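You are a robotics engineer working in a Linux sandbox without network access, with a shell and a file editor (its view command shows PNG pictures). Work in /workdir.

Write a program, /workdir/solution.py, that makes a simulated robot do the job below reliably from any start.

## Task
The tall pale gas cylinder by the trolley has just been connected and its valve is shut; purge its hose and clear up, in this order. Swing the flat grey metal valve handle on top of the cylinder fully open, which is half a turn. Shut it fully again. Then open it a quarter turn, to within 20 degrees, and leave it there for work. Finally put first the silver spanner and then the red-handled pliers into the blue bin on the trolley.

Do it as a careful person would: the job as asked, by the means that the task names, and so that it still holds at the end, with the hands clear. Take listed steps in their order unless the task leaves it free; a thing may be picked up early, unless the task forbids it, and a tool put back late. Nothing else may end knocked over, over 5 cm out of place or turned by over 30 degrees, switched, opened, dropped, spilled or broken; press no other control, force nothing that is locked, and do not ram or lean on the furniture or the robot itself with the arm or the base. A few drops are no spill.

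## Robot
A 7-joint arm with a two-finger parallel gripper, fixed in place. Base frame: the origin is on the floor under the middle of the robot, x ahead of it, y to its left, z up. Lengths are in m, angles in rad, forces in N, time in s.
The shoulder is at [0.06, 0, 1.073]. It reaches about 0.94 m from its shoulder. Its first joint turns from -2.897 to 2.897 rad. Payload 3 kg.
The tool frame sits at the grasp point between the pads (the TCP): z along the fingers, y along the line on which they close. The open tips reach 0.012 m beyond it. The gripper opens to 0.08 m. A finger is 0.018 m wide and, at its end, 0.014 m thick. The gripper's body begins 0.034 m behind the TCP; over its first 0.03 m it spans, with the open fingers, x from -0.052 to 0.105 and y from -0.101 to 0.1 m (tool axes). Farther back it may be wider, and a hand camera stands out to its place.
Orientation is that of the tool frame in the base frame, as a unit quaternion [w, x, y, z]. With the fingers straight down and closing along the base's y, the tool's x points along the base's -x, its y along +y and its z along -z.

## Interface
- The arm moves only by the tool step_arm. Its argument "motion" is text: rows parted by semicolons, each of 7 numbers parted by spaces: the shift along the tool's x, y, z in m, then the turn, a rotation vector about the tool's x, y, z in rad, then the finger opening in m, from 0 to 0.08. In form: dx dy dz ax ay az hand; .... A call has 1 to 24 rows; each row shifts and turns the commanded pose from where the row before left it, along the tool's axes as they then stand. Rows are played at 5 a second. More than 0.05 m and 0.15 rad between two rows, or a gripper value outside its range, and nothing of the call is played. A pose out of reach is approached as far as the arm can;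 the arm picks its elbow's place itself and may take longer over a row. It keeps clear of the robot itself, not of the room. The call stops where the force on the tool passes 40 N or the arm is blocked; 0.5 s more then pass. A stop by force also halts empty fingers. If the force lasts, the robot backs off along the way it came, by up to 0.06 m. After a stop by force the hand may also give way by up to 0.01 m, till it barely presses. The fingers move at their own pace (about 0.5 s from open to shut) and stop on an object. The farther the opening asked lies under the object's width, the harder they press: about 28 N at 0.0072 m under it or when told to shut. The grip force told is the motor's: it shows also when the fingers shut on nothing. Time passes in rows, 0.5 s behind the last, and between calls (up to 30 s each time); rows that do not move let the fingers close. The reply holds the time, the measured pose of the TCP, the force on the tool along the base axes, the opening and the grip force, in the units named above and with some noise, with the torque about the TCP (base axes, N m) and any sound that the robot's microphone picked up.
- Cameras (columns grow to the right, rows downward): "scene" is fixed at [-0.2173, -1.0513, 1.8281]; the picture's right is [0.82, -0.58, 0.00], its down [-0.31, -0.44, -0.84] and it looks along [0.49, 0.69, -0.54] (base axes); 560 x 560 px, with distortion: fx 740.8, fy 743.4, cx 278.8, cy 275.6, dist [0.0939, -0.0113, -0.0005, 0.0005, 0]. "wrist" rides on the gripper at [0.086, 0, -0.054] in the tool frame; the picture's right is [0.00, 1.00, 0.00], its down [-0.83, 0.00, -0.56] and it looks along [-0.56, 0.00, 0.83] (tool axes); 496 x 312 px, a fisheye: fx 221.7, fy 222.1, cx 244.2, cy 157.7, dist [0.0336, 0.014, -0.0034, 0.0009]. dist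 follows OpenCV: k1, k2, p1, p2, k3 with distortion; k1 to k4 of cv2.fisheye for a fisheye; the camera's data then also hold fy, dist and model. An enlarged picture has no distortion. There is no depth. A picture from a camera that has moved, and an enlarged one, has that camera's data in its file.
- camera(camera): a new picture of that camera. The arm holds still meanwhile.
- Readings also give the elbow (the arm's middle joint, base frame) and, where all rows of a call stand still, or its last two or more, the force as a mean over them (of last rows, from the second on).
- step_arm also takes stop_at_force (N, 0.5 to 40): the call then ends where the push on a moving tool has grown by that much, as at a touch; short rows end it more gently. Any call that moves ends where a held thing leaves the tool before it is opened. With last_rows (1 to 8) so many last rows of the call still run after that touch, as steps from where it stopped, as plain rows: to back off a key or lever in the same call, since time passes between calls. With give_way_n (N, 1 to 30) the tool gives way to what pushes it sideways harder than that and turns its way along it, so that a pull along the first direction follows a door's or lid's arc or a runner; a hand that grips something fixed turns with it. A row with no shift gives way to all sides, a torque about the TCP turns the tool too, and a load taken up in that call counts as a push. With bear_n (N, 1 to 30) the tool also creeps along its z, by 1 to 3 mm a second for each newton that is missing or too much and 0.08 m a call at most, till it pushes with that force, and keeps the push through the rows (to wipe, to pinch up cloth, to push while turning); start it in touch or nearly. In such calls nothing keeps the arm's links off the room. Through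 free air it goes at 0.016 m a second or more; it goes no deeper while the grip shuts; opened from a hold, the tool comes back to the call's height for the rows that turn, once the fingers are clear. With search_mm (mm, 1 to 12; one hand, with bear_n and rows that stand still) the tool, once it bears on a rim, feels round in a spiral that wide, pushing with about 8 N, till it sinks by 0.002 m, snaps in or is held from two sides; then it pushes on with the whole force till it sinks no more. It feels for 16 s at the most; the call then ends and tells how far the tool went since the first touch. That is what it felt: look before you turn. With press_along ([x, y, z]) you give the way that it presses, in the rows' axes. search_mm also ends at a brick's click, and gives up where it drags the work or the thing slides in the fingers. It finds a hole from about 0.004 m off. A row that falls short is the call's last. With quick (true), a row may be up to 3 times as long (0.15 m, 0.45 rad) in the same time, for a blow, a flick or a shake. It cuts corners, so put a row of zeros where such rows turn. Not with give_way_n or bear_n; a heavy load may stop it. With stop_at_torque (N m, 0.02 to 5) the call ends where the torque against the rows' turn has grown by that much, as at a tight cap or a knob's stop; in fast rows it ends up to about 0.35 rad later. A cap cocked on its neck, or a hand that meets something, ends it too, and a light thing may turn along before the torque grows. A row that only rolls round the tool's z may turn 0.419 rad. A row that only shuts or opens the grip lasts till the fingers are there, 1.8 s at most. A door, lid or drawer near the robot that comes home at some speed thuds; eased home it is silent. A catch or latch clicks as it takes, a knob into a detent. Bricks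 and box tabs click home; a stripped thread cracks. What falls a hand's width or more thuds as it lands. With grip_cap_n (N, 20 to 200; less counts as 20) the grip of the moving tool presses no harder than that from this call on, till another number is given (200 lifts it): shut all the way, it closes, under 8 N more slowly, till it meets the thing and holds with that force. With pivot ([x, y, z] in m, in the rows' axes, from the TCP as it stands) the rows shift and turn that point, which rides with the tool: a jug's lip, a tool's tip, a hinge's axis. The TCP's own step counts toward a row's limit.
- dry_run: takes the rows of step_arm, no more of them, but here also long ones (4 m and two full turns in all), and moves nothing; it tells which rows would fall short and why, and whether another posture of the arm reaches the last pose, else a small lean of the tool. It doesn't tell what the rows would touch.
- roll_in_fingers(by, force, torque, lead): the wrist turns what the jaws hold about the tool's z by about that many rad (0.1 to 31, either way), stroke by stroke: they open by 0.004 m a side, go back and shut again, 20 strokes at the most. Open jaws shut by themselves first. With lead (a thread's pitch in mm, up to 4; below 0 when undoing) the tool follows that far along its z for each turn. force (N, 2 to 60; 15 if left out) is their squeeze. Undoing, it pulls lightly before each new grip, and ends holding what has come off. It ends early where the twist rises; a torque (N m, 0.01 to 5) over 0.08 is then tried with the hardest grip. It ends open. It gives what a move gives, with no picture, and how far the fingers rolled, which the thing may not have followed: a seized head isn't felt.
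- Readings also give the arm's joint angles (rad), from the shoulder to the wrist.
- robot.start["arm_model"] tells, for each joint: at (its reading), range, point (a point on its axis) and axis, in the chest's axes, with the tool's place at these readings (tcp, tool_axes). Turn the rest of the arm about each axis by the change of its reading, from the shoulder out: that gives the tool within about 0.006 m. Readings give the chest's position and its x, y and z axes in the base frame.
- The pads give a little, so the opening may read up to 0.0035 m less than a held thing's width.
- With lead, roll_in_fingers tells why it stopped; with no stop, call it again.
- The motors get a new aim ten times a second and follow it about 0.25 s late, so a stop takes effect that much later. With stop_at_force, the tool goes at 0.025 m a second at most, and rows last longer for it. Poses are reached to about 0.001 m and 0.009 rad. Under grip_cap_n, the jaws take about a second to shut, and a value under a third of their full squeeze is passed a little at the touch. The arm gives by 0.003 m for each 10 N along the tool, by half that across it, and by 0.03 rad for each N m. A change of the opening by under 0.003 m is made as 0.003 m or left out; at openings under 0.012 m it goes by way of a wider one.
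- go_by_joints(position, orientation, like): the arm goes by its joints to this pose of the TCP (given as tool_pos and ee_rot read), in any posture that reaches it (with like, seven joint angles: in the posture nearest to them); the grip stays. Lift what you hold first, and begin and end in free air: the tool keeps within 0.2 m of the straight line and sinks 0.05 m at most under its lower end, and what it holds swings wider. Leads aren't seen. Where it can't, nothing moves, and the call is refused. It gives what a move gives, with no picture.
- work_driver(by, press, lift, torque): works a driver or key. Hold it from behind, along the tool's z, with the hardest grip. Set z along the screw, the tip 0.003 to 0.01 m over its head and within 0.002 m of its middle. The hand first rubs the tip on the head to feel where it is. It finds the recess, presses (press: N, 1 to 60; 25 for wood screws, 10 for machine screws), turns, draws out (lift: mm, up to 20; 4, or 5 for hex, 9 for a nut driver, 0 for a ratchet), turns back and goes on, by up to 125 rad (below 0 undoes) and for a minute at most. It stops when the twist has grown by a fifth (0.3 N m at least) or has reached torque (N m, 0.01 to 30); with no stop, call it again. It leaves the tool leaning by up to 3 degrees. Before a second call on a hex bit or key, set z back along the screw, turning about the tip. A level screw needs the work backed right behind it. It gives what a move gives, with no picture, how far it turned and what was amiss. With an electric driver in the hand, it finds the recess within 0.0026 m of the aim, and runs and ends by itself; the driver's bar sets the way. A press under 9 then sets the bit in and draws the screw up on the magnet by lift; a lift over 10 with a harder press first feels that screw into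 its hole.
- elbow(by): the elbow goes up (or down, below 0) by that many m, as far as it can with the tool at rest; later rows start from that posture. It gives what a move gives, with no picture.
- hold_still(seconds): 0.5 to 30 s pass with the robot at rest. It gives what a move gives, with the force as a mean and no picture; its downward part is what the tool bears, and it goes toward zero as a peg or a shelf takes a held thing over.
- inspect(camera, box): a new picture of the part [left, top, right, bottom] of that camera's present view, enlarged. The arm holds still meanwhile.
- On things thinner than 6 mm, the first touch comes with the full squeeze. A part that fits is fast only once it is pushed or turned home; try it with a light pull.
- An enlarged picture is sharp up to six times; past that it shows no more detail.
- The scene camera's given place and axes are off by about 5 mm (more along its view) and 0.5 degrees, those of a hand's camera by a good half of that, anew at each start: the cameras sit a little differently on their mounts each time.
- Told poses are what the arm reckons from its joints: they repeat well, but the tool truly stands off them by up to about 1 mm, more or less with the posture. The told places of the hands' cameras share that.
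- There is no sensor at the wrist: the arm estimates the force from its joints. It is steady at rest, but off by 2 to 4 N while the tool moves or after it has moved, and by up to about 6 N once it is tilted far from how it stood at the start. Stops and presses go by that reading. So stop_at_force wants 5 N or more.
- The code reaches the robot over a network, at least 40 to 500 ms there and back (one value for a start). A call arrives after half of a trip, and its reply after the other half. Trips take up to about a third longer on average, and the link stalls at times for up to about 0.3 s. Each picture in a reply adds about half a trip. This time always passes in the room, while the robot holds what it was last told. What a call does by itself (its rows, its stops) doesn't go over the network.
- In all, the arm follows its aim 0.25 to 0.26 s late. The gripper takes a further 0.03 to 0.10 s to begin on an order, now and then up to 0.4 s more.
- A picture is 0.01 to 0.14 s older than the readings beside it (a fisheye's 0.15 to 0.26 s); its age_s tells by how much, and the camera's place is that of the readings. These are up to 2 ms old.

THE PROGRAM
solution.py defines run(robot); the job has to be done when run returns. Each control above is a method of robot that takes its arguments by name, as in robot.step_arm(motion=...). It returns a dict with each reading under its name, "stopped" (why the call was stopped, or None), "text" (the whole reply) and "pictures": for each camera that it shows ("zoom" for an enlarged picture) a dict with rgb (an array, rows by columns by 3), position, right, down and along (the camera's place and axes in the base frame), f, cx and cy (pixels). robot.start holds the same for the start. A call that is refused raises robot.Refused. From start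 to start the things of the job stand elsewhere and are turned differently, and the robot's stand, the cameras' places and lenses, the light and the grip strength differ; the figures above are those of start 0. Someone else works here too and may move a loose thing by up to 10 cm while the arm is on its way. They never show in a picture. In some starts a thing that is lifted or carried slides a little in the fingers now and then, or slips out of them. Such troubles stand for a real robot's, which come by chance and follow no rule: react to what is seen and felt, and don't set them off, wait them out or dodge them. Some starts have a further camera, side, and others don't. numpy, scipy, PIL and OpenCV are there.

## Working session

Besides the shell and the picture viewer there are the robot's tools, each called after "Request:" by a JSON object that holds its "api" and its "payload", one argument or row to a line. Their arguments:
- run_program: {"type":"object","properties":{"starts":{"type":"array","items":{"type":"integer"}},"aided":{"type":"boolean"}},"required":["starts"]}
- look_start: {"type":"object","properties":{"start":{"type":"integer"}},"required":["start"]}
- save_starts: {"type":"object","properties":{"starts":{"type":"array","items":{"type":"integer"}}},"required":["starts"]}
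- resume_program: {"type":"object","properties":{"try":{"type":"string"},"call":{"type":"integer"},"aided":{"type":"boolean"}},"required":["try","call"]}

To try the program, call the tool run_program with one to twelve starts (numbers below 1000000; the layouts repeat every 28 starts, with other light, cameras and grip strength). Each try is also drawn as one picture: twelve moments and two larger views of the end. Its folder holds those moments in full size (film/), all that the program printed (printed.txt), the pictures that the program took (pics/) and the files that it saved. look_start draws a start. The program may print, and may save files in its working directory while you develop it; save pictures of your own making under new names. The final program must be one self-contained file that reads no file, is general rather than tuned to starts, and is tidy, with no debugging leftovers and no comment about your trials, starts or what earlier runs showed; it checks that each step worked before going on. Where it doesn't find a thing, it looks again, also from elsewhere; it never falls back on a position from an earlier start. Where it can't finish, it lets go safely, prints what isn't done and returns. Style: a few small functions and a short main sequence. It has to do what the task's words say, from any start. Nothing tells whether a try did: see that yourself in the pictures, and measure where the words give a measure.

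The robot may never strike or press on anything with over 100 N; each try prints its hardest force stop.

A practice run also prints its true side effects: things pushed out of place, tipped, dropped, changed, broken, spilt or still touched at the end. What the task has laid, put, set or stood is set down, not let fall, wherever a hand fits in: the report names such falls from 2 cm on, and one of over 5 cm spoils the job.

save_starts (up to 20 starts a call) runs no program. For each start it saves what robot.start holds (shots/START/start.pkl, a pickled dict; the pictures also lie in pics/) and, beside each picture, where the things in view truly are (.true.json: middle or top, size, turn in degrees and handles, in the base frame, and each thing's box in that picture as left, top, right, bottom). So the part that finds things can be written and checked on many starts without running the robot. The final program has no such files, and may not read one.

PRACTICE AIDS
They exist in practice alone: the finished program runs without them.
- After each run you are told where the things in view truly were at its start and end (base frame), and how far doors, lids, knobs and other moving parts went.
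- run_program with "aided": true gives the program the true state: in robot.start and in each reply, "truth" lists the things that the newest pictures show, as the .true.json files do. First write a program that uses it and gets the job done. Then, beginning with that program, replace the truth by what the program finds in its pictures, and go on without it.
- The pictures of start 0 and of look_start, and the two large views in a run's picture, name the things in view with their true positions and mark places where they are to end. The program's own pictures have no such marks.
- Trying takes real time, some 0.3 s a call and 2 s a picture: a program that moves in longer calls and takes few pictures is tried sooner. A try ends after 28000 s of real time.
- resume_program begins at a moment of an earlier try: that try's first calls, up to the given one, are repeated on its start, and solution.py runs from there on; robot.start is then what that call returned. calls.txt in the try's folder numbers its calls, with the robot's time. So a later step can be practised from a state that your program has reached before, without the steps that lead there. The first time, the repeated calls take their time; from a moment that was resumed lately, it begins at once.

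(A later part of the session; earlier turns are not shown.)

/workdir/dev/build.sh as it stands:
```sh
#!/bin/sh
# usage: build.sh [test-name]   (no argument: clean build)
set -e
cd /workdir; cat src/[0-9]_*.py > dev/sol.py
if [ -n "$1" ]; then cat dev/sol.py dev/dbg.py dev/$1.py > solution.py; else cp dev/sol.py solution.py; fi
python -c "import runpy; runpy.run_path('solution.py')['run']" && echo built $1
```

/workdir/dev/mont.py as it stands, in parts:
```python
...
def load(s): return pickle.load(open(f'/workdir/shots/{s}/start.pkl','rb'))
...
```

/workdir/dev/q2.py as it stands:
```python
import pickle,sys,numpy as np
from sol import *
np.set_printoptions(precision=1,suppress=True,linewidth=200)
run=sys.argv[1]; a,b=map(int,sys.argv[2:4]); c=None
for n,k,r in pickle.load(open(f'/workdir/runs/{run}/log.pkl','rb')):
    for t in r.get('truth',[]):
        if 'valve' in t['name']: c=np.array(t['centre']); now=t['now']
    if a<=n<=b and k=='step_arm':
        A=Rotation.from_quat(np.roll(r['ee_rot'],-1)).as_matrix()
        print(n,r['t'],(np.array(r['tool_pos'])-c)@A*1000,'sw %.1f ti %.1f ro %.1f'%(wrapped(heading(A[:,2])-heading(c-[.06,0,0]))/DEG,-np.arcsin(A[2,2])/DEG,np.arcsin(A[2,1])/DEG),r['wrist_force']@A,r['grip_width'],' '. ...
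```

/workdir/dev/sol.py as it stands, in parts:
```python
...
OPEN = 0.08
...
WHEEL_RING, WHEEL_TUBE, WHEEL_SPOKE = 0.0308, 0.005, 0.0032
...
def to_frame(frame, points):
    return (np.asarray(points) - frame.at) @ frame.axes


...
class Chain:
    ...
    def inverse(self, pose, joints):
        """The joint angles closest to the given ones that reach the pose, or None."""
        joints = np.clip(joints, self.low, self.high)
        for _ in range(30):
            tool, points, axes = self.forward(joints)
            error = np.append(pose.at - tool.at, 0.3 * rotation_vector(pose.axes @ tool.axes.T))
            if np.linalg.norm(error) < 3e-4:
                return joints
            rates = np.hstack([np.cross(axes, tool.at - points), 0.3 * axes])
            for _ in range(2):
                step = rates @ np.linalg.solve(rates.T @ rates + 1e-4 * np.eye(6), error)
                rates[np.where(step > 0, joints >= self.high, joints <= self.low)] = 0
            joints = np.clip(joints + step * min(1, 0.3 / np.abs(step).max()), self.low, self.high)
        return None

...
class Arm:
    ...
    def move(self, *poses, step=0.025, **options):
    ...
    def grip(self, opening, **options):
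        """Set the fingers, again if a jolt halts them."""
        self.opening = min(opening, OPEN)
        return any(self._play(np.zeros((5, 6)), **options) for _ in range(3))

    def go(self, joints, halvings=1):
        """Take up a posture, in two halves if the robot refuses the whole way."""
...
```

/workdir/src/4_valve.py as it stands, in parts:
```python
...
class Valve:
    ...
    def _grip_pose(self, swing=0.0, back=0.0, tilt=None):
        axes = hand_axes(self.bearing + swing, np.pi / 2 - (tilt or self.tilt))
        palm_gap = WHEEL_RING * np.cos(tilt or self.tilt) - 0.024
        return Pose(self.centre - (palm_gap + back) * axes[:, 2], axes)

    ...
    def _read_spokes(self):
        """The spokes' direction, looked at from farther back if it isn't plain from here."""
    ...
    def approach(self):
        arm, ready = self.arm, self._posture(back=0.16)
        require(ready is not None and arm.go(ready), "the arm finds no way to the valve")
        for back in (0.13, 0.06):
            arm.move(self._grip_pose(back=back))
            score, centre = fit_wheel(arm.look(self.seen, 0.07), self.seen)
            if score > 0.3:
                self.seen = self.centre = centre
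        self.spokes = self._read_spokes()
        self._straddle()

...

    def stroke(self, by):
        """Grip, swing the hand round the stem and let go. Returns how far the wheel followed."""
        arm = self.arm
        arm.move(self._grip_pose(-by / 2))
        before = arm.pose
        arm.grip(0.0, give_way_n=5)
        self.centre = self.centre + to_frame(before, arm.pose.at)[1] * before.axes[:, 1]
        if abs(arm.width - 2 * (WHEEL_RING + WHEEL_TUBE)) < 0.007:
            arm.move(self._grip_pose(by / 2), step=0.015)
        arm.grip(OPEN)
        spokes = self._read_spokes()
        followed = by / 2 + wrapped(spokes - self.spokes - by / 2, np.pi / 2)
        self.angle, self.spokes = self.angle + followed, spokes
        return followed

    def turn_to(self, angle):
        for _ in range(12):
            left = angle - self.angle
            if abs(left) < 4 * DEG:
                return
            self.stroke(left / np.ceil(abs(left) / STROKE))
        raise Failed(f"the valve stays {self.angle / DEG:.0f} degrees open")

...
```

```bash
cd /workdir; cat src/5_bench.py src/6_tools.py
```

```text
# ---------------------------------------------------------------- the trolley

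class Bench:
    """What the hand's camera has last seen of the trolley and the things on it."""

    def __init__(self, arm):
        self.arm, self.clutter, self.lying, self.blocked, self.misses = arm, [], {}, [], 0
        for next_bearing in (40, 0, 80, -40, -80, -120, 0):
            picture = arm.look_wide()
            bin_score, self.bin = fit_bin(picture, arm.pose.at, 0.7)
            top_score, self.top = fit_trolley(picture, self.bin)
            if bin_score > 0.7 and top_score > 0.25:
                self.bearing = np.clip(arm.chain.bearing(self.top.at), *BEARING_LIMITS)
                return
            arm.go(overlooking(next_bearing * DEG))
        raise Failed("the trolley with the blue bin is nowhere to be seen")

    def middle(self, lengthwise=0.0):
        return to_base(self.top, [0, lengthwise, self.top.half[2]])

    def inboard(self, points):
        """How far the outermost of the points is inside the trolley's edges."""
        return (TROLLEY_HALF - np.abs(to_frame(self.top, points)[..., :2])).min()

    def views(self):
        """Look at the whole trolley, then at its parts from above: (picture, middle, reach)."""
        arm = self.arm
        require(arm.go(overlooking(self.bearing)), "the arm can't be drawn in")
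        picture = arm.look(self.middle(), 0.47)
        self.bin = fit_bin(picture, self.bin.at, 0.3)[1]
        self.top = fit_trolley(picture, self.bin)[1]
        self.clutter = find_clutter(picture, self.top, self.bin)
        yield picture, self.middle(), 0.45
        for spot in (self.bin.at - BIN_HALF[2] * UP, self.middle(0.17), self.middle(-0.17)):
            axes = hand_axes(arm.chain.bearing(spot), 20 * DEG)
            above = Pose(spot + 0.44 * UP - 0.07 * axes[:, 0], axes)
            if self.travel(above):
                yield arm.look(spot, 0.3), spot, 0.28

    def locate(self, tool, others, handled):
        """Find a tool and those still to come; tells whether it is in the bin, not beside it."""
        self.lying = {}
        for view in (view for _ in range(3) for view in self.views()):
            if handled:
                picture = self.arm.look(self.bin.at, 0.17)
                if self.see_bin(picture) and shows_in_bin(picture, self.bin, tool):
                    return True
            for each in [tool] + others:
                if each.name not in self.lying and self.see_tool(each, *view, least=0.25):
                    self.inspect(each)
            if tool.name in self.lying:
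                return False
        raise Failed(f"the {tool.name} can't be found")

    def see_bin(self, picture):
        score, box = fit_bin(picture, self.bin.at, 0.2, heading(self.bin.axes[:, 0]))
        if score > 0.6:
            self.bin = box
        return score > 0.6

    def see_tool(self, tool, picture, near, reach, least):
        """Look for a tool that lies on the trolley within reach of a point."""
        plan = Plan(picture, [*near[:2], TROLLEY_HEIGHT + tool.half[2]], reach + 0.1,
                    step=0.0007 + reach / 350)
        brink = plan.within(self.top, 0.012) & ~plan.within(self.top, -0.012) & (reach > 0.2)
        plan.edges *= plan.within(self.top, 0.05) & ~grown(plan.blue, 3) & ~brink
        score, box = fit_tool(plan, tool, plan.within(self.top) & (np.abs(plan.spots) < reach))
        self.lying.pop(tool.name, None)
        if score > least:
            self.lying[tool.name] = box
        return score > least

    def inspect(self, tool):
        """Look closely where the tool was last seen; tells whether it is still about there.

        A tool that doesn't lie flat fits its outline badly, so each miss lowers the bar.
        """
        near, least = self.lying[tool.name].at, max(0.25, 0.34 - 0.03 * self.misses)
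        found = self.see_tool(tool, self.arm.look(near, 0.12), near, 0.03, least)
        self.misses += not found
        return found

    def walls(self):
        """Whatever may stand just beyond the trolley's short ends, and the robot's own stand."""
        beyond, half = self.top.half[1] + 0.11, np.array([0.35, 0.1, 2.0])
        return [Box(self.middle(way * beyond), self.top.axes, half) for way in (-1, 1)] + STAND

    def obstacles(self, tool):
        others = [box for name, box in self.lying.items() if name != tool.name]
        return [self.bin] + self.clutter + others

    def travel(self, pose):
        """Go to a pose over the trolley, turning the hand above its middle, where there is room."""
        arm, chain = self.arm, self.arm.chain
        over_middle = Pose(self.middle() + TURNING_HEIGHT * UP, hand_axes(self.bearing + np.pi, 0))
        hub, goal = chain.from_above(over_middle), chain.from_above(pose)
        if hub is None or posture_cost(self, goal) == np.inf:
            return False
        stations = np.append(hub[:6], arm.joints[6]), np.append(hub[:6], goal[6]), goal
        return all(arm.go(joints) for joints in stations)

    def shun(self, pose):
        """Note that the hand didn't get to this pose, so that the next plan is another one."""
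        self.blocked.append(pose)
        return False


# ---------------------------------------------------------------- planning

# A grasp is the hand's pose in the lying tool's frame and what the fingers span there.
Grasp = namedtuple("Grasp", "hand width opening")
Place = namedtuple("Place", "wall slot")


def pinch(tool, hold, camera_side, lean):
    """The fingers round the tool, leaning over its short end, their tips just clear of the top."""
    along, width = hold
    axes = hand_axes(heading([-camera_side, 0]), -camera_side * lean)
    tips = 0.012 * np.cos(lean) + 0.009 * abs(np.sin(lean)) + 0.001
    return Grasp(Pose(np.array([along, 0, tips - tool.half[2]]), axes), width, width + JAW_PLAY)


def press(tool, hold, edge, camera_side, pitch):
    """The tips of the nearly shut fingers on one edge (1 or -1) of the tool."""
    along, width = hold
    axes = hand_axes(camera_side, pitch)
    spot = np.array([along, edge * (width / 2 - 0.006), tool.half[2]])
    return Grasp(Pose(spot - axes @ [-0.009 * np.sign(pitch), 0, 0.012], axes), 0.0, 0.002)


def propped_pose(tool, bin_box, place):
    """The tool across the bin, its long end down at the foot of one wall (1 or -1)."""
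    axes = turn(UP, heading(place.wall * bin_box.axes[:, 0])) @ turn((0, 1, 0), PROP_SLOPE)
    inside = BIN_HALF - BIN_WALL - 0.7 * tool.half[2] - [0.003, 0, 0.001]
    foot = to_base(bin_box, [place.wall * inside[0], place.slot, -inside[2]])
    return Pose(foot - tool.half[0] * axes[:, 0], axes)


def release_pose(grasp, tool, bin_box, place):
    """The hand on the propped tool, and how much lower it could go before meeting the rim."""
    pose = compose(propped_pose(tool, bin_box, place), grasp.hand)
    x, y, z = to_frame(bin_box, to_base(pose, hand_points(0))).T
    over_rim = (np.abs(x) > BIN_HALF[0] - 0.003) | (y > BIN_HALF[1] - 0.02)
    return pose, z[over_rim].min(initial=np.inf) - BIN_HALF[2] - 0.004


def cheapest(options, cost, rank_cost=0.0):
    """The option that costs least, as (cost, option); each may cost more than the one before."""
    return min(((cost(option) + rank * rank_cost, option) for rank, option in enumerate(options)),
               key=lambda pair: pair[0])


def crowding(gap, wanted):
    return (max(0.0, wanted - gap) / wanted) ** 2


def posture_cost(bench, joints):
    """How near a posture is to the joints' limits, and the arm to the walls and the bin."""
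    if joints is None:
        return np.inf
    chain, walls = bench.arm.chain, bench.walls()
    hand, links, axes = chain.forward(joints)
    gap = min(clearance(to_base(hand, hand_points(0)), walls),
              clearance(to_base(hand, [-0.14 * UP, -0.22 * UP]), walls, WRIST_RADIUS),
              clearance([links[5], links[5] + 0.08 * axes[5]], walls + [bench.bin], WRIST_RADIUS))
    play = np.minimum(joints - chain.low, chain.high - joints).min()
    elbow_ahead = joints[1] + 0.9
    if gap < 0:
        return np.inf
    return crowding(gap, 0.03) + 0.4 * crowding(play, 0.3) + crowding(elbow_ahead, 0.6)


def reach_cost(bench, pose):
    postures = [bench.arm.chain.from_above(shifted(pose, up * UP)) for up in (0, CARRY_HEIGHT)]
    failures = sum(close(pose, other, 0.02) for other in bench.blocked)
    return max(posture_cost(bench, joints) for joints in postures) + 0.7 * failures


def grasp_cost(bench, tool, grasp, lying):
    pose = compose(lying, grasp.hand)
    gap = clearance(to_base(pose, hand_points(grasp.opening)), bench.obstacles(tool))
    return reach_cost(bench, pose) + 1.5 * crowding(gap, 0.02 if grasp.width else 0.01)


def room(bench, tool, lying):
    """How far a lying tool is from the other things and from the trolley's edges."""
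    points = to_base(lying, grid(-tool.half, tool.half))
    return min(bench.inboard(points), clearance(points, bench.obstacles(tool)))


def best_place(bench, tool, grasp):
    """Where in the bin to stand the tool's foot."""
    def cost(place):
        pose, spare = release_pose(grasp, tool, bench.bin, place)
        return reach_cost(bench, pose) + 30 * max(0, -spare) + 0.8 * tool.slots.index(place.slot)
    return cheapest([Place(wall, slot) for wall in (-1, 1) for slot in tool.slots], cost)


def best_end_grasp(bench, tool, lying):
    """The grasp by which the tool is best picked up and propped in the bin."""
    def cost(grasp):
        return grasp_cost(bench, tool, grasp, lying) + best_place(bench, tool, grasp)[0]
    stances = (1, 12), (1, 20), (1, 0), (-1, 32), (-1, 22)
    grasps = [pinch(tool, tool.holds[0], side, lean * DEG) for side, lean in stances]
    return cheapest(grasps, cost, rank_cost=0.04)


def handiest(bench, tool, lying, grasps):
    """The grasp with the most room; of equals, the most upright one nearest the tool's middle."""
    return cheapest(grasps, lambda grasp: grasp_cost(bench, tool, grasp, lying)
                    + abs(grasp.hand.at[0]) + 0.1 * abs(grasp.hand.axes[2, 0]))


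def is_spread(tool, lying):
    """Whether the tool's handles are too far apart for the fingers to go round them."""
    return lying.half[1] > tool.half[1] + 0.006


def best_free_grasp(bench, tool, lying):
    holds = [tool.jaws] if is_spread(tool, lying) else tool.holds
    stances = product(holds, (1, -1), np.array([0, 10, -10, 20, -20]) * DEG)
    return handiest(bench, tool, lying, [pinch(tool, *stance) for stance in stances])


def best_press(bench, tool, lying):
    """Where to bear on a tool so as to slide it; not where it overhangs the trolley."""
    holds = [tool.jaws] + ([] if is_spread(tool, lying) else tool.holds)
    inboard = {hold: bench.inboard(to_base(lying, [hold[0], 0, 0])) for hold in holds}
    holds = [hold for hold in holds if inboard[hold] >= min(0.03, max(inboard.values()))]
    stances = product(holds, (1, -1), np.arange(4) * np.pi / 2, np.array([0, 25, -25]) * DEG)
    return handiest(bench, tool, lying, [press(tool, *stance) for stance in stances])


def best_slide(bench, tool, grasp, lying):
    """Where to slide a tool so that it can be picked up, pushing nothing on the way."""
    def way_cost(end):
        way = [lying._replace(at=at) for at in np.linspace(lying.at, end.at, 5)[1:]]
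        return (sum(crowding(room(bench, tool, box), 0.01) for box in way)
                + sum(grasp_cost(bench, tool, grasp, box) for box in way[1::2])
                + crowding(room(bench, tool, end), 0.11))

    def whole_cost(end):
        return way_cost(end) + min(best_end_grasp(bench, tool, end)[0],
                                   best_free_grasp(bench, tool, end)[0] + REGRASP_COST, 5.0)
    ends = [lying._replace(at=lying.at + length * turn(UP, angle * DEG)[:, 0])
            for length in (0.06, 0.11, 0.17) for angle in range(0, 360, 20)]
    return cheapest(sorted(ends, key=way_cost)[:12], whole_cost)[1]


def best_free_spot(bench, tool, grasp):
    """Where to lay a tool down so that it can be taken by its end."""
    reach = np.append(TROLLEY_HALF - 0.11, 0)
    spots = to_base(bench.top, grid(-reach, reach, 0.05)[::2] + (bench.top.half + tool.half) * UP)
    things = bench.obstacles(tool) + bench.walls()
    roomy = sorted(spots, key=lambda spot: -clearance([spot], things))[:6]

    def cost(box):
        return (crowding(room(bench, tool, box), 0.03) + grasp_cost(bench, tool, grasp, box)
                + best_end_grasp(bench, tool, box)[0])
    return cheapest([Box(spot, turn(UP, angle * DEG), tool.half)
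                     for spot in roomy for angle in range(0, 360, 45)], cost)[1]


# ---------------------------------------------------------------- the tools

def holding(arm, grasp):
    return not arm.opening and 0.7 * grasp.width - 0.007 < arm.width < grasp.width + 0.006


def rise(arm, height=CARRY_HEIGHT):
    """Lift the hand straight up to that height over the trolley."""
    lift = max(0.0, TROLLEY_HEIGHT + height - arm.pose.at[2])
    arm.move(shifted(arm.pose, lift * UP), step=0.015)


def still_there(bench, tool, pose, height, play):
    """Go to a height over a pose and look; tells whether the tool lies as it was last seen."""
    before = bench.lying[tool.name]
    if not bench.arm.edge(shifted(pose, height * UP)):
        return bench.shun(pose)
    now = bench.lying[tool.name] if bench.inspect(tool) else None
    return now is not None and close(now, before, play) and now.half[1] < before.half[1] + 0.006


def reach_down(bench, tool, grasp, tolerance):
    """Bring the fingers onto the tool, watching it on the way; tells whether they are there."""
    arm, pose = bench.arm, compose(bench.lying[tool.name], grasp.hand)
    arm.grip(grasp.opening)
    if not bench.travel(shifted(pose, CARRY_HEIGHT * UP)):
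        return bench.shun(pose)
    if not still_there(bench, tool, pose, height=0.13, play=0.025):
        return False
    pose = compose(bench.lying[tool.name], grasp.hand)
    if not still_there(bench, tool, pose, height=0.05, play=0.012 + 0.004 * bench.misses):
        bench.misses += 1
        return False
    del bench.lying[tool.name]
    bench.misses = 0
    if arm.edge(shifted(pose, 0.035 * UP)):
        arm.touch(shifted(pose, -0.004 * UP))
    return close(arm.pose, shifted(pose, -0.002 * UP), tolerance) or bench.shun(pose)


def slide_free(bench, tool, grasp):
    """Draw a tool that the fingers can't get round into the open, with their tips on it."""
    arm = bench.arm
    if reach_down(bench, tool, grasp, tolerance=0.025):
        lying = Box(*compose(arm.pose, inverted(grasp.hand)), tool.half)
        bench.shun(arm.pose)
        arm.move(compose(best_slide(bench, tool, grasp, lying), grasp.hand), step=0.006,
                 bear_n=8, press_along=(-UP @ arm.pose.axes).tolist())


def squeeze_shut(bench, tool, grasp):
    """Pinch a tool's jaws together, which brings its handles together too."""
    if reach_down(bench, tool, grasp, tolerance=0.005):
        bench.arm.ease_off(tool.hover)
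        bench.arm.grip(0.0)


def take_hold(arm, grasp):
    """Shut the fingers; if they stay too wide, as on a bulge, once more nearer the middle."""
    arm.grip(0.0)
    if arm.width > grasp.width + 0.0005:
        along = compose(arm.pose, inverted(grasp.hand)).axes[:, 0]
        arm.grip(arm.width + 0.008)
        arm.move(shifted(arm.pose, -0.003 * np.sign(grasp.hand.at[0]) * along))
        arm.grip(0.0)


def pick_up(bench, tool, grasp):
    """Take the tool; tells whether the hand has come up with it."""
    arm = bench.arm
    if reach_down(bench, tool, grasp, tolerance=0.005):
        arm.ease_off(tool.hover)
        take_hold(arm, grasp)
    if holding(arm, grasp):
        rise(arm)
        arm.grip(0.0)
    return holding(arm, grasp)


def lay_down(bench, tool, grasp):
    """Lay the held tool where there is room to take it by its end."""
    arm = bench.arm
    for _ in range(4):
        pose = compose(best_free_spot(bench, tool, grasp), grasp.hand)
        if bench.travel(shifted(pose, CARRY_HEIGHT * UP)) and arm.edge(shifted(pose, 0.03 * UP)):
            arm.touch(pose)
        arm.grip(0.0)
        if close(arm.pose, pose, 0.03) or not holding(arm, grasp):
            return
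        bench.shun(pose)
        rise(arm)
    raise Failed(f"there is no room to lay the {tool.name} down")


def seat(arm, pose, spare, onward):
    """Lower the tool's foot onto the bin's floor; tells whether it has got there."""
    if arm.touch(shifted(pose, -min(spare, 0.01) * UP)):
        return True
    early = arm.pose.at[2] - pose.at[2] + 0.006
    if early > 0.04:
        return False
    # A tool that droops in the fingers lands early, and about as far short of the wall.
    arm.touch(shifted(arm.pose, 0.002 * UP + np.clip(1.5 * early, 0, 0.018) * onward))
    return True


def lower_into_bin(bench, tool, grasp, place):
    """Bring the held tool to its place, watching the bin; tells whether it has got there."""
    arm, planned = bench.arm, release_pose(grasp, tool, bench.bin, place)[0]
    onward = place.wall * bench.bin.axes[:, 0]
    if not bench.travel(shifted(planned, 0.16 * UP - 0.025 * onward)):
        return holding(arm, grasp) and bench.shun(planned)
    bench.see_bin(arm.look(bench.bin.at, 0.24))
    pose, spare = release_pose(grasp, tool, bench.bin, place)
    if not (close(pose, planned, 0.025) and holding(arm, grasp)):
        return False
    if not arm.edge(shifted(pose, 0.07 * UP - 0.025 * onward)):
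        return holding(arm, grasp) and bench.shun(pose)
    bench.see_bin(arm.look(bench.bin.at, 0.24))
    if not close(pose, release_pose(grasp, tool, bench.bin, place)[0], 0.025):
        return False
    return seat(arm, pose, spare, onward) or bench.shun(pose)


def prop_in_bin(bench, tool, grasp):
    """Stand the held tool in the bin, at another place if the first is taken."""
    arm = bench.arm
    for _ in range(6):
        if lower_into_bin(bench, tool, grasp, best_place(bench, tool, grasp)[1]):
            return
        arm.grip(0.0)
        if not holding(arm, grasp):
            return
        rise(arm, TURNING_HEIGHT)
    raise Failed(f"there is no room for the {tool.name} in the bin")


def advance(bench, tool):
    """Take a tool to the bin or, if its end can't be got at, do what makes that possible."""
    lying = bench.lying[tool.name]
    spread = is_spread(tool, lying)
    end_cost, end_grasp = (np.inf, None) if spread else best_end_grasp(bench, tool, lying)
    free_cost, free_grasp = best_free_grasp(bench, tool, lying)
    press_cost, fingertips = best_press(bench, tool, lying)
    least = min(end_cost, free_cost + REGRASP_COST, press_cost + SLIDE_COST)
    require(least < np.inf, f"the hand can't get at the {tool.name}")
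    if end_cost == least:
        if pick_up(bench, tool, end_grasp):
            prop_in_bin(bench, tool, end_grasp)
    elif press_cost + SLIDE_COST == least:
        slide_free(bench, tool, fingertips)
    elif spread:
        squeeze_shut(bench, tool, free_grasp)
    elif pick_up(bench, tool, free_grasp):
        lay_down(bench, tool, free_grasp)


def stow(bench, tool, others):
    """Work at a tool until it is seen in the bin."""
    arm, attempts = bench.arm, 0
    bench.lying, bench.blocked = {}, []
    while tool.name in bench.lying or not bench.locate(tool, others, handled=attempts > 0):
        require(attempts < ATTEMPTS, f"the {tool.name} can't be got into the bin")
        attempts += 1
        advance(bench, tool)
        if not arm.opening:
            arm.grip(arm.width + 0.014)
        rise(arm)
```

```bash
cd /workdir; cp -r src dev/src_bak4; cat dev/ed.py; python - <<'E'
p='src/4_valve.py'; s=open(p).read()
old=s[s.index('    def stroke(self, by):'):s.index('        spokes = self._read_spokes()\n        followed')]
new='''    def _feel_centre(self):
        """The shut fingers have the wheel's centre midway between them."""
        hand = self.arm.pose
        self.centre = self.centre - to_frame(hand, self.centre)[1] * hand.axes[:, 1]

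    def stroke(self, by):
        """Grip, swing the hand round the stem and let go. Returns how far the wheel followed."""
        arm = self.arm
        arm.move(self._grip_pose(-by / 2), step=0.01)
        arm.grip(0.0, give_way_n=5)
        if abs(arm.width - 2 * (WHEEL_RING + WHEEL_TUBE)) < 0.007:
            self._feel_centre()
            arm.move(self._grip_pose(by / 2), step=0.01)
            self._feel_centre()
        arm.grip(OPEN)
'''
s=s.replace(old,new).replace('for _ in range(12):\n            left','for _ in range(30):\n            left')
open(p,'w').write(s)
E
dev/build.sh t6
```

```text
def sub(f,a,b,n=1):
    p='/workdir/src/'+f; s=open(p).read(); assert s.count(a)>=1,(f,a); assert n!=1 or s.count(a)==1,(f,a,s.count(a)); open(p,'w').write(s.replace(a,b))
def between(f,a,b,new):
    p='/workdir/src/'+f; s=open(p).read(); i=s.index(a); j=s.index(b,i+1) if b else len(s); open(p,'w').write(s[:i]+new+s[j:])
built t6
```

Request:
{"api": "run_program", "payload": {
  "starts": [106,108,111],
  "aided": true
}}

```text
start 106: the program ran to its end; ended at 301 s after 142 calls; force stops 1, the hardest at 40 N; side effects: none; picture: runs/041_start106/film.png
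truly, at the start (base frame, m): gas cylinder valve middle [0.1, -0.844, 1.391], turned to 0.0 degrees (shut 0.0, open 180.0); spanner middle [0.292, -0.39, 0.853], turned 62.0 degrees; parts bin middle [0.62, -0.119, 0.911], turned 68.0 degrees; pliers middle [0.44, -0.371, 0.857], turned 88.0 degrees
truly, at the end (base frame, m): gas cylinder valve middle [0.1, -0.844, 1.391], turned to 89.1 degrees (shut 0.0, open 180.0); spanner middle [0.292, -0.39, 0.853], turned 62.0 degrees; parts bin middle [0.62, -0.119, 0.911], turned 68.0 degrees; pliers middle [0.44, -0.371, 0.857], turned 88.0 degrees
truly, parts that move: gas cylinder valve turns from 0 (shut) to 180 (open) degrees: 0 at the start, 0 to 180 on the way, 89.1 at the end
stop! 20 stopped in row 8: the force on the tool passed its limit at 40 N (the  [0.1018, -0.8438, 1.3929] [0.6, 2.6, 0.0]; purge_hose ! #142

start 108: the program ran to its end; ended at 264 s after 142 calls; force stops 1, the hardest at 40 N; side effects: none; picture: runs/041_start108/film.png
truly, at the start (base frame, m): gas cylinder valve middle [0.15, -0.844, 1.391], turned to 0.0 degrees (shut 0.0, open 180.0); spanner middle [0.493, -0.187, 0.853], turned 48.0 degrees; parts bin middle [0.48, 0.041, 0.911], turned 123.0 degrees; pliers middle [0.465, -0.362, 0.857], turned 4.0 degrees
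truly, at the end (base frame, m): gas cylinder valve middle [0.15, -0.844, 1.391], turned to 89.5 degrees (shut 0.0, open 180.0); spanner middle [0.493, -0.187, 0.853], turned 48.0 degrees; parts bin middle [0.48, 0.041, 0.911], turned 123.0 degrees; pliers middle [0.465, -0.362, 0.857], turned 4.0 degrees
truly, parts that move: gas cylinder valve turns from 0 (shut) to 180 (open) degrees: 0 at the start, 0 to 180 on the way, 89.5 at the end
stop! 64 stopped in row 4: the force on the tool passed its limit at 40 N (the  [0.1492, -0.8406, 1.3931] [1.2, -1.4, -2.5]; purge_hose ! #142

start 111: the program ran to its end; ended at 266 s after 142 calls; force stops 0; side effects: none; picture: runs/041_start111/film.png
truly, at the start (base frame, m): gas cylinder valve middle [0.1, -0.844, 1.391], turned to 0.0 degrees (shut 0.0, open 180.0); spanner middle [0.605, -0.424, 0.853], turned -111.0 degrees; parts bin middle [0.609, -0.074, 0.911], turned -30.0 degrees; pliers middle [0.444, -0.359, 0.857], turned 91.0 degrees
truly, at the end (base frame, m): gas cylinder valve middle [0.1, -0.844, 1.391], turned to 89.2 degrees (shut 0.0, open 180.0); spanner middle [0.605, -0.424, 0.853], turned -111.0 degrees; parts bin middle [0.609, -0.074, 0.911], turned -30.0 degrees; pliers middle [0.444, -0.359, 0.857], turned 91.0 degrees
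truly, parts that move: gas cylinder valve turns from 0 (shut) to 180 (open) degrees: 0 at the start, 0 to 180 on the way, 89.2 at the end
purge_hose ! #142
```

```bash
cd /workdir/dev; python q2.py 041_start106 10 142 | cut -c1-135; echo; python q2.py 041_start108 50 75| cut -c1-135; python - <<'E'
import pickle
print(pickle.load(open('/workdir/shots/0/start.pkl','rb'))['arm_model']['range'])
for n,k,r in pickle.load(open('/workdir/runs/041_start106/log.pkl','rb')):
    if n==20: print(r['text'])
E
```

```text
12 18.4 [  2.2   0.2 -60.4] sw -0.0 ti 25.2 ro -0.0 [-1.4 -1.5  0.2] 0.0799 -1.47 0.34 -0.07 1.23 0.04 0.44 -3.17 0.0 
17 23.5 [  1.8  -0.3 -50.4] sw -0.1 ti 25.0 ro 0.1 [-0.4 -0.4  0. ] 0.0799 -1.47 0.37 -0.07 1.19 0.05 0.44 -3.17 0.0 
18 29.2 [ 1.7  0.4 -4.9] sw -0.1 ti 25.0 ro 0.1 [ 1.1 -0.9  0.4] 0.0799 -1.49 0.56 -0.06 0.95 0.06 0.50 -3.17 0.0 
19 30.5 [ 2.2 -0.1 -1.7] sw -0.1 ti 25.0 ro 0.1 [-0.1 -0.7 -2. ] 0.0799 -1.49 0.58 -0.06 0.92 0.06 0.51 -3.17 0.0 
20 33.0 [ 1.5 -1.8 -1.2] sw -11.9 ti 24.9 ro -0.2 [-1.1 -0.2 -2.4] 0.0799 -1.34 0.61 -0.28 0.88 -0.13 0.56 -2.81 0.0 in row 8: the forc
21 35.0 [ 1.5 -0.6 -1.1] sw -12.1 ti 24.8 ro -0.2 [ 2.7 -1.7  0.4] 0.0713 -1.34 0.61 -0.28 0.89 -0.13 0.55 -2.81 0.5 
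22 38.8 [ 1.6 -0.5 -0.9] sw 14.3 ti 24.6 ro -0.1 [ 1.5 -0.9 -1.8] 0.0713 -1.66 0.61 0.21 0.87 0.27 0.58 -3.57 26.8 
23 40.9 [ 1.3 -0.3 -0.8] sw 14.4 ti 24.7 ro -0.1 [ 1.5 -0.9 -1.7] 0.0799 -1.66 0.61 0.21 0.87 0.27 0.58 -3.57 26.9 
26 47.0 [ 1.9 -1.3 -1.8] sw -14.4 ti 25.0 ro 0.1 [-0.9 -0.1 -4.1] 0.0799 -1.33 0.62 -0.31 0.86 -0.17 0.59 -2.75 23.1 
27 49.0 [ 1.7 -0.5 -1.7] sw -14.5 ti 25.1 ro 0.1 [ 1.3  1.5 -1.6] 0.0686 -1.32 0.62 -0.31 0.86 -0.18 0.58 -2.75 23.5 
28 53.1 [ 1.8 -0.4 -1.5] sw 14.1 ti 24.7 ro 0.0 [ 1.  -2.7 -1.1] 0.0686 -1.67 0.61 0.21 0.87 0.26 0.57 -3.56 52.1 
29 55.0 [ 1.7 -0.6 -1.5] sw 14.4 ti 24.8 ro 0.1 [ 0.4 -3.1 -1. ] 0.0796 -1.67 0.61 0.22 0.87 0.26 0.58 -3.57 52.2 
32 60.8 [ 1.1 -0.7 -1. ] sw -12.0 ti 25.3 ro -0.3 [ 0.9 -2.7  0.1] 0.0796 -1.36 0.61 -0.26 0.87 -0.15 0.57 -2.81 51.0 
33 62.9 [ 0.8 -0.3 -1. ] sw -12.5 ti 25.3 ro -0.4 [-0.3  0.2 -3.4] 0.0715 -1.35 0.61 -0.27 0.87 -0.15 0.57 -2.79 50.9 
34 66.6 [ 0.9 -0.3 -1.1] sw 12.1 ti 25.0 ro -0.1 [ 1.7 -3.3  2.2] 0.0715 -1.65 0.60 0.19 0.89 0.22 0.56 -3.50 75.8 
35 68.7 [ 1.5  0.2 -1.9] sw 12.0 ti 24.8 ro 0.2 [-0.1 -0.7  0.4] 0.0799 -1.65 0.60 0.19 0.89 0.22 0.56 -3.51 75.9 
38 74.3 [ 0.5  0.1 -1.3] sw -11.8 ti 25.2 ro -0.1 [-0.3 -1.4 -0.6] 0.0799 -1.36 0.60 -0.25 0.89 -0.15 0.56 -2.81 75.8 
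39 76.3 [ 0.6 -0.2 -1.5] sw -12.4 ti 25.4 ro 0.2 [ 0.  -0.  -0.4] 0.0716 -1.36 0.61 -0.26 0.88 -0.16 0.56 -2.80 75.7 
40 79.8 [ 0.7 -0.1 -1.4] sw 11.6 ti 24.9 ro 0.3 [3.7 0.5 2.6] 0.0716 -1.65 0.59 0.19 0.90 0.21 0.55 -3.50 99.8 
41 82.1 [ 0.1  0.  -2.9] sw 12.2 ti 24.9 ro 0.3 [-0.1 -0.5  0.3] 0.0799 -1.66 0.59 0.20 0.91 0.22 0.55 -3.52 100.1 
44 87.6 [ 1.3 -0.5 -1.7] sw -11.9 ti 25.1 ro -0.1 [-0.3 -0.9 -1. ] 0.0799 -1.36 0.61 -0.25 0.88 -0.16 0.56 -2.81 99.9 
45 89.7 [ 1.3 -0.3 -1.8] sw -12.1 ti 25.1 ro 0.0 [ 0.8 -1.2  0.1] 0.0688 -1.36 0.61 -0.25 0.88 -0.16 0.56 -2.81 99.9 
46 93.1 [ 1.3 -0.1 -2. ] sw 11.7 ti 24.8 ro 0.2 [ 1.4 -2.3 -0. ] 0.0686 -1.65 0.59 0.20 0.90 0.21 0.55 -3.49 123.1 
47 95.2 [ 1.2 -0.1 -2. ] sw 11.9 ti 24.4 ro -0.2 [ 0.4 -1.4 -0.8] 0.0796 -1.66 0.59 0.20 0.90 0.21 0.54 -3.50 123.2 
50 100.6 [ 1.6 -0.2 -2.4] sw -12.7 ti 25.3 ro 0.0 [-0.6 -0.1 -0.9] 0.0796 -1.36 0.61 -0.25 0.87 -0.18 0.58 -2.79 123.2 
51 102.6 [ 1.6 -0.4 -2.4] sw -12.8 ti 25.3 ro 0.1 [-0.6 -0.1 -1.2] 0.0713 -1.36 0.61 -0.25 0.87 -0.18 0.57 -2.79 123.2 
52 106.2 [ 1.7 -0.4 -2.4] sw 11.9 ti 24.9 ro 0.0 [5.4 1.3 2.1] 0.0713 -1.66 0.59 0.21 0.89 0.21 0.55 -3.50 148.1 
53 108.8 [ 1.9 -0.5 -2.4] sw 12.2 ti 24.8 ro 0.0 [ 0.1 -0.3 -0.6] 0.0799 -1.66 0.60 0.21 0.89 0.21 0.55 -3.50 148.2 
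56 114.4 [-1.  -0.8 -2.8] sw -12.4 ti 25.0 ro 0.1 [-0.4 -0.9  0.1] 0.0799 -1.36 0.59 -0.25 0.92 -0.19 0.55 -2.79 148.2 
57 116.5 [-1.  -0.4 -2.7] sw -12.4 ti 25.0 ro 0.1 [-0.2 -0.9  0.6] 0.0716 -1.36 0.59 -0.25 0.92 -0.19 0.55 -2.79 148.2 
58 120.0 [-1.2 -0.2 -2.5] sw 12.1 ti 25.0 ro 0.2 [-2.2 -3.6  0.5] 0.0716 -1.67 0.58 0.22 0.92 0.21 0.55 -3.50 172.7 
59 122.0 [-0.4 -0.3 -2.9] sw 12.6 ti 24.9 ro 0.2 [ 0.1 -0.7  0. ] 0.0799 -1.67 0.59 0.23 0.91 0.21 0.55 -3.52 172.8 
62 126.9 [ 0.7 -0.  -2.9] sw -5.0 ti 25.2 ro -0.2 [ 0.3 -0.5  0.4] 0.0799 -1.45 0.57 -0.11 0.93 -0.07 0.51 -3.00 172.8 
63 129.0 [ 0.7 -0.3 -2.8] sw -4.9 ti 25.2 ro -0.1 [ 0.6 -0.5  0.5] 0.07 -1.45 0.57 -0.10 0.93 -0.07 0.51 -3.00 172.8 
64 131.1 [ 0.8 -0.3 -2.6] sw 2.8 ti 25.0 ro -0.1 [-1.1 -3.9  0.7] 0.0702 -1.55 0.57 0.05 0.94 0.06 0.50 -3.23 180.0 
65 133.1 [ 0.5 -0.5 -3.2] sw 4.6 ti 25.0 ro -0.1 [ 0.6 -0.8  0.6] 0.0799 -1.58 0.57 0.08 0.94 0.09 0.50 -3.28 180.0 
68 136.9 [ 0.7 -0.6 -2.8] sw -2.9 ti 25.0 ro -0.2 [-1.2 -0.7  0.7] 0.0799 -1.48 0.57 -0.07 0.94 -0.04 0.50 -3.05 180.0 
69 139.0 [ 0.7 -0.1 -2.8] sw -3.1 ti 24.9 ro -0.2 [-0.7 -0.7  0.4] 0.0686 -1.48 0.57 -0.07 0.94 -0.04 0.50 -3.05 179.9 
70 140.8 [ 0.8 -0.4 -2.3] sw -0.0 ti 25.0 ro -0.0 [ 2.2 -3.9  2.8] 0.0693 -1.52 0.57 -0.01 0.94 0.01 0.50 -3.15 180.0 
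71 142.9 [ 0.9 -0.3 -3.2] sw 3.2 ti 25.0 ro 0.0 [-0.3 -0.2 -0.6] 0.0799 -1.56 0.57 0.05 0.94 0.06 0.50 -3.24 180.0 
74 147.1 [ 0.3 -0.1 -2. ] sw 14.3 ti 25.0 ro 0.4 [ 1.  -0.7  0. ] 0.0799 -1.69 0.61 0.26 0.88 0.23 0.58 -3.56 180.0 
75 149.2 [ 0.1 -0.3 -1.9] sw 14.2 ti 25.0 ro 0.3 [ 0.4 -0.8  0.9] 0.0718 -1.69 0.61 0.26 0.88 0.23 0.58 -3.56 180.0 
76 153.3 [ 0.2 -0.5 -2. ] sw -14.3 ti 25.2 ro 0.2 [-0.2  0.1  1.8] 0.0718 -1.35 0.61 -0.26 0.87 -0.22 0.58 -2.74 151.3 
77 155.2 [ 0.2 -0.2 -3.6] sw -14.8 ti 25.2 ro 0.2 [-0.1 -0.8  0.2] 0.0799 -1.34 0.60 -0.27 0.89 -0.23 0.58 -2.72 151.2 
80 161.4 [ 0.9 -0.5 -3. ] sw 14.6 ti 24.8 ro 0.1 [-1.  -1.1  0.4] 0.0799 -1.70 0.60 0.27 0.89 0.23 0.57 -3.56 151.2 
81 163.6 [ 0.8 -0.1 -2.9] sw 14.5 ti 24.8 ro -0.0 [-0.8 -1.5  0.4] 0.0713 -1.70 0.60 0.27 0.89 0.23 0.57 -3.56 151.1 
82 167.7 [ 0.8 -0.3 -3. ] sw -14.3 ti 24.8 ro -0.1 [-1.6 -0.4  1. ] 0.0713 -1.35 0.60 -0.26 0.89 -0.23 0.57 -2.73 122.4 
83 169.8 [ 0.8 -0.4 -3.1] sw -14.8 ti 24.8 ro 0.0 [-0.7 -1.5 -0.3] 0.0799 -1.35 0.60 -0.27 0.89 -0.24 0.58 -2.71 122.3 
86 175.9 [ 0.5 -0.2 -3.2] sw 14.5 ti 25.2 ro 0.2 [ 0.1 -1.1  0.4] 0.0799 -1.70 0.60 0.27 0.89 0.22 0.58 -3.56 122.3 
87 178.0 [ 0.4 -0.3 -3.1] sw 14.5 ti 25.1 ro 0.2 [ 0.  -0.8  0.3] 0.0695 -1.70 0.60 0.27 0.89 0.22 0.58 -3.56 122.4 
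88 182.1 [ 0.1 -0.6 -3.8] sw -13.9 ti 25.2 ro -0.4 [-2.7  0.7 -4.3] 0.0688 -1.36 0.60 -0.24 0.89 -0.23 0.57 -2.73 95.6 
89 184.4 [ 0.1 -0.5 -3.8] sw -14.0 ti 25.0 ro -0.3 [-0.7 -0.3 -0.3] 0.0797 -1.36 0.60 -0.25 0.89 -0.23 0.57 -2.73 95.5 
92 190.4 [ 0.2  0.4 -2.9] sw 14.8 ti 25.0 ro 0.1 [ 0.6 -0.8  1.5] 0.0797 -1.71 0.61 0.28 0.88 0.22 0.58 -3.56 95.5 
93 192.6 [ 0.3  0.  -2.9] sw 14.7 ti 25.0 ro 0.0 [ 0.7 -0.9  0.3] 0.0704 -1.71 0.60 0.28 0.89 0.22 0.58 -3.56 95.4 
94 196.8 [ 0.4 -0.3 -2.9] sw -14.6 ti 25.0 ro -0.1 [0.  1.8 1. ] 0.0704 -1.36 0.60 -0.25 0.88 -0.24 0.58 -2.72 66.0 
95 198.8 [ 0.4 -0.5 -2.9] sw -15.2 ti 25.1 ro -0.0 [ 0.1 -0.4  0.3] 0.0799 -1.35 0.61 -0.26 0.88 -0.25 0.59 -2.70 65.8 
98 204.9 [ 0.9 -0.3 -3.4] sw 14.4 ti 25.2 ro 0.4 [-0.9 -0.6  0. ] 0.0799 -1.71 0.61 0.28 0.88 0.20 0.58 -3.55 65.8 
99 207.1 [ 0.9 -0.3 -3.4] sw 14.7 ti 25.1 ro 0.4 [-0.4 -0.1 -0.2] 0.0715 -1.71 0.61 0.29 0.88 0.21 0.58 -3.56 65.6 
100 211.2 [ 0.9 -0.2 -3.5] sw -14.6 ti 24.9 ro 0.3 [ 0.5  0.8 -1.3] 0.0715 -1.36 0.60 -0.25 0.88 -0.25 0.58 -2.72 36.0 
101 213.2 [ 0.9 -0.2 -3.5] sw -14.6 ti 24.8 ro -0.1 [-0.1  0.  -0.6] 0.0799 -1.36 0.60 -0.25 0.89 -0.25 0.57 -2.71 35.9 
104 219.4 [ 0.3  0.5 -3.3] sw 14.5 ti 25.0 ro -0.0 [ 1.5 -0.9  1.2] 0.0799 -1.71 0.60 0.29 0.89 0.21 0.57 -3.55 35.9 
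105 221.4 [ 0.3 -0.4 -3.3] sw 14.6 ti 25.0 ro -0.1 [ 1.1 -0.8  1. ] 0.0718 -1.71 0.60 0.29 0.89 0.21 0.57 -3.55 35.9 
106 225.5 [ 0.4 -0.4 -3.6] sw -14.5 ti 25.1 ro -0.2 [-1.5 -1.2 -0.3] 0.0718 -1.36 0.60 -0.24 0.89 -0.25 0.58 -2.71 6.7 
107 227.6 [ 0.4 -0.4 -3.6] sw -15.2 ti 24.9 ro -0.1 [-1.8 -1.1 -0.1] 0.0799 -1.36 0.60 -0.25 0.88 -0.26 0.59 -2.70 6.5 
110 232.8 [ 0.2 -0.4 -3.3] sw 4.5 ti 25.1 ro 0.1 [0.5 0.5 0.3] 0.0799 -1.60 0.57 0.11 0.94 0.05 0.51 -3.27 6.5 
111 234.8 [ 0.2 -0.3 -3.3] sw 4.6 ti 25.2 ro 0.0 [ 0.9 -0.4  0.7] 0.0686 -1.60 0.57 0.11 0.94 0.05 0.51 -3.27 6.6 
112 236.8 [ 0.2 -0.3 -3.4] sw -2.9 ti 25.0 ro 0.1 [-0.7 -0.8  1.1] 0.0686 -1.50 0.56 -0.03 0.95 -0.07 0.50 -3.04 -0.0 
113 238.9 [ 1.1 -0.4 -3.8] sw -4.7 ti 25.0 ro 0.1 [-0.4 -0.3 -1.4] 0.0796 -1.48 0.57 -0.07 0.94 -0.10 0.51 -2.99 -0.0 
116 242.7 [ 0.5  0.5 -3.5] sw 2.5 ti 25.0 ro 0.2 [-0.2 -0.2  0. ] 0.0796 -1.57 0.56 0.08 0.95 0.02 0.50 -3.21 -0.0 
117 244.8 [ 0.  -0.  -3.3] sw 3.1 ti 24.9 ro 0.1 [-0.6 -0.4  0.3] 0.0702 -1.58 0.56 0.09 0.95 0.03 0.49 -3.23 0.0 
118 246.6 [ 0.  -0.3 -3.4] sw -2.5 ti 25.3 ro -0.1 [-2.2 -0.2 -5.1] 0.0686 -1.51 0.56 -0.02 0.94 -0.07 0.50 -3.05 -0.0 
119 249.1 [ 0.  -0.3 -3.4] sw -2.6 ti 25.3 ro -0.0 [-0.3 -1.  -0.9] 0.0799 -1.51 0.56 -0.02 0.94 -0.07 0.50 -3.05 0.0 
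122 253.3 [ 0.6  0.3 -3.5] sw -15.4 ti 25.0 ro -0.3 [ 0.3  0.  -0.3] 0.0799 -1.36 0.60 -0.25 0.88 -0.26 0.59 -2.69 0.0 
123 255.4 [ 0.8 -0.3 -3.6] sw -15.8 ti 25.0 ro -0.2 [-0.3 -0.3 -0. ] 0.0716 -1.35 0.61 -0.26 0.87 -0.27 0.59 -2.68 0.1 
124 259.7 [ 0.7 -0.3 -3.8] sw 14.9 ti 25.0 ro -0.1 [ 0.9 -1.2  0. ] 0.0716 -1.72 0.60 0.30 0.89 0.20 0.58 -3.55 30.6 
125 261.5 [ 0.2 -0.  -3.8] sw 15.1 ti 24.8 ro 0.1 [ 0.8 -1.4  0. ] 0.0799 -1.72 0.60 0.31 0.89 0.21 0.57 -3.56 30.7 
128 267.7 [-0.4  0.1 -3.5] sw -14.6 ti 25.0 ro -0.1 [-1.1 -1.3 -1. ] 0.0799 -1.37 0.59 -0.23 0.90 -0.26 0.58 -2.71 30.7 
129 269.8 [ 0.6 -0.5 -3.7] sw -15.0 ti 24.9 ro -0.2 [-1.3 -0.9 -0.3] 0.0706 -1.36 0.60 -0.24 0.89 -0.27 0.58 -2.70 30.6 
130 273.9 [ 0.4 -0.4 -3.4] sw 14.8 ti 25.1 ro -0.1 [-0.5 -2.  -2.2] 0.0706 -1.72 0.61 0.30 0.89 0.20 0.58 -3.55 60.4 
131 275.9 [-0.   0.4 -4.1] sw 14.9 ti 25.2 ro -0.1 [ 0.3 -1.4  0.7] 0.0799 -1.72 0.60 0.31 0.89 0.20 0.58 -3.55 60.5 
134 282.1 [ 0.7 -1.5 -4.5] sw -14.4 ti 24.9 ro 0.3 [-1.2 -1.3 -1.7] 0.0799 -1.37 0.59 -0.23 0.89 -0.26 0.58 -2.72 60.5 
135 284.2 [ 0.2 -0.1 -4.2] sw -14.6 ti 25.0 ro 0.3 [-1.8  1.3 -3.9] 0.0686 -1.37 0.59 -0.23 0.89 -0.26 0.58 -2.72 60.6 
136 288.3 [ 0.3 -0.2 -3.8] sw 14.1 ti 24.9 ro 0.3 [-0.6  1.9 -1.8] 0.0686 -1.72 0.60 0.30 0.90 0.18 0.56 -3.54 89.0 
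137 290.8 [ 0.3 -0.2 -3.8] sw 14.1 ti 24.9 ro 0.3 [ 0.8 -1.2  1.2] 0.0799 -1.72 0.60 0.30 0.90 0.19 0.56 -3.54 89.1 
140 294.3 [ 0.9 -1.7 -3.1] sw 0.4 ti 25.1 ro -0.1 [ 0.4 -0.6  0.5] 0.0799 -1.55 0.57 0.04 0.94 -0.03 0.50 -3.13 89.1 
141 296.8 [  -0.1   -0.1 -164.5] sw -0.0 ti 24.7 ro -0.2 [ 0.1 -1.8  0.8] 0.0799 -1.57 0.01 0.04 1.57 -0.01 0.42 -3.13 89.1 

50 95.0 [ 1.2 -1.2 -3.6] sw -14.7 ti 25.4 ro 0.2 [-1.7 -1.4  2.8] 0.08 -1.31 0.64 -0.25 0.81 -0.22 0.62 -2.74 144.4 
51 96.8 [ 1.   0.6 -3.1] sw -14.7 ti 25.2 ro 0.3 [-0.8  0.7  3. ] 0.071 -1.30 0.64 -0.25 0.82 -0.22 0.61 -2.74 144.4 
52 100.7 [ 0.8  0.4 -3.2] sw 14.1 ti 24.9 ro 0.3 [-1.5  3.   2.2] 0.071 -1.63 0.63 0.27 0.84 0.20 0.59 -3.54 173.1 
53 103.3 [ 0.7  0.4 -3.2] sw 14.3 ti 25.0 ro 0.3 [-0.6 -0.6  2.9] 0.08 -1.63 0.63 0.27 0.84 0.20 0.59 -3.54 173.1 
56 107.3 [-0.7 -1.1 -2.9] sw -4.2 ti 25.0 ro -0.5 [-1.5 -0.3  3.2] 0.08 -1.42 0.59 -0.07 0.91 -0.08 0.52 -3.00 173.1 
57 109.2 [-0.5  0.2 -3. ] sw -4.4 ti 24.9 ro -0.5 [-1.6  2.   3.8] 0.071 -1.42 0.59 -0.07 0.91 -0.08 0.51 -3.00 173.0 
58 110.8 [-0.5  0.3 -2.9] sw 2.8 ti 25.2 ro -0.3 [-2.1  2.7  1.4] 0.071 -1.51 0.59 0.07 0.90 0.04 0.52 -3.21 180.0 
59 112.4 [ 0.4 -0.6 -3.2] sw 4.6 ti 24.8 ro 0.1 [-0.8  0.4  2.6] 0.08 -1.53 0.59 0.10 0.90 0.07 0.52 -3.28 180.0 
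62 115.4 [ 0.5  0.6 -3.9] sw -3.4 ti 25.3 ro 0.1 [-1.3 -0.8  2. ] 0.08 -1.43 0.59 -0.05 0.90 -0.07 0.53 -3.04 180.0 
63 117.3 [ 0.5  0.4 -3.9] sw -3.4 ti 25.3 ro 0.1 [-1.5 -1.1  2.1] 0.0695 -1.43 0.59 -0.05 0.90 -0.07 0.53 -3.04 180.0 
64 118.8 [ 0.4  0.5 -4. ] sw -1.0 ti 25.0 ro 0.1 [-1.6 -1.1  2.4] 0.07 -1.46 0.59 -0.01 0.91 -0.03 0.51 -3.11 179.9 in row 4: the force
65 120.4 [-0.   0.4 -3.1] sw -0.9 ti 25.1 ro 0.0 [-1.9 -1.1  2.7] 0.08 -1.46 0.59 -0.01 0.91 -0.03 0.51 -3.11 179.9 
68 124.0 [ 0.1  0.9 -3.1] sw 14.4 ti 25.2 ro 0.1 [-1.3 -0.8  3.9] 0.08 -1.64 0.63 0.27 0.84 0.20 0.60 -3.54 179.9 
69 125.9 [ 0.7  0.4 -3.5] sw 14.5 ti 25.2 ro 0.0 [-1.6 -0.7  4. ] 0.0717 -1.64 0.63 0.27 0.83 0.20 0.60 -3.54 179.9 
70 129.7 [ 0.7  0.5 -3.4] sw -14.6 ti 25.1 ro 0.0 [-2.5  0.4  1.1] 0.0717 -1.31 0.63 -0.24 0.83 -0.23 0.60 -2.73 150.9 
71 131.3 [ 0.7  0.5 -3.4] sw -14.6 ti 25.1 ro 0.0 [-2.3 -1.1  1.6] 0.08 -1.31 0.63 -0.24 0.83 -0.23 0.60 -2.73 150.9 
74 136.6 [ 1.   0.7 -3.8] sw 14.1 ti 24.9 ro 0.1 [-0.5  0.8  1.6] 0.08 -1.64 0.63 0.28 0.84 0.19 0.59 -3.53 150.9 
75 138.5 [ 0.7  0.5 -3.3] sw 13.9 ti 24.9 ro 0.1 [-0.9  0.2  1.3] 0.0715 -1.64 0.63 0.28 0.84 0.19 0.59 -3.53 150.9 
[[-2.86234, 2.86234], [-1.72788, 1.72788], [-2.86234, 2.86234], [0.10472, 3.03687], [-2.86234, 2.86234], [-0.57596, 3.12414], [-3.64774, 2.07694]]
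t: 33.0
tool_pos: [0.1018, -0.8438, 1.3929]
ee_rot: [-0.409, -0.545, 0.643, -0.35]
wrist_force: [0.6, 2.6, 0.0]
wrist_torque: [0.13, 0.11, -0.13]
grip_width: 0.0799
grasp_force: 0.1
joint angles: [-1.344, 0.611, -0.283, 0.883, -0.131, 0.555, -2.813]
elbow: [0.0929, -0.2451, 1.287]
joints allow a turn about the tool's z of: [5.236, -0.873]
chest position: [-0.0, 0.0, 1.0731]
chest axes: [[1.0, 0.0, 0.0], [0.0, 1.0, -0.0001], [0.0, 0.0001, 1.0]]
stops so far: 1, the hardest at 40 N
stopped in row 8: the force on the tool passed its limit at 40 N (the readings are from after the stop); the commanded pose is now the measured one
```

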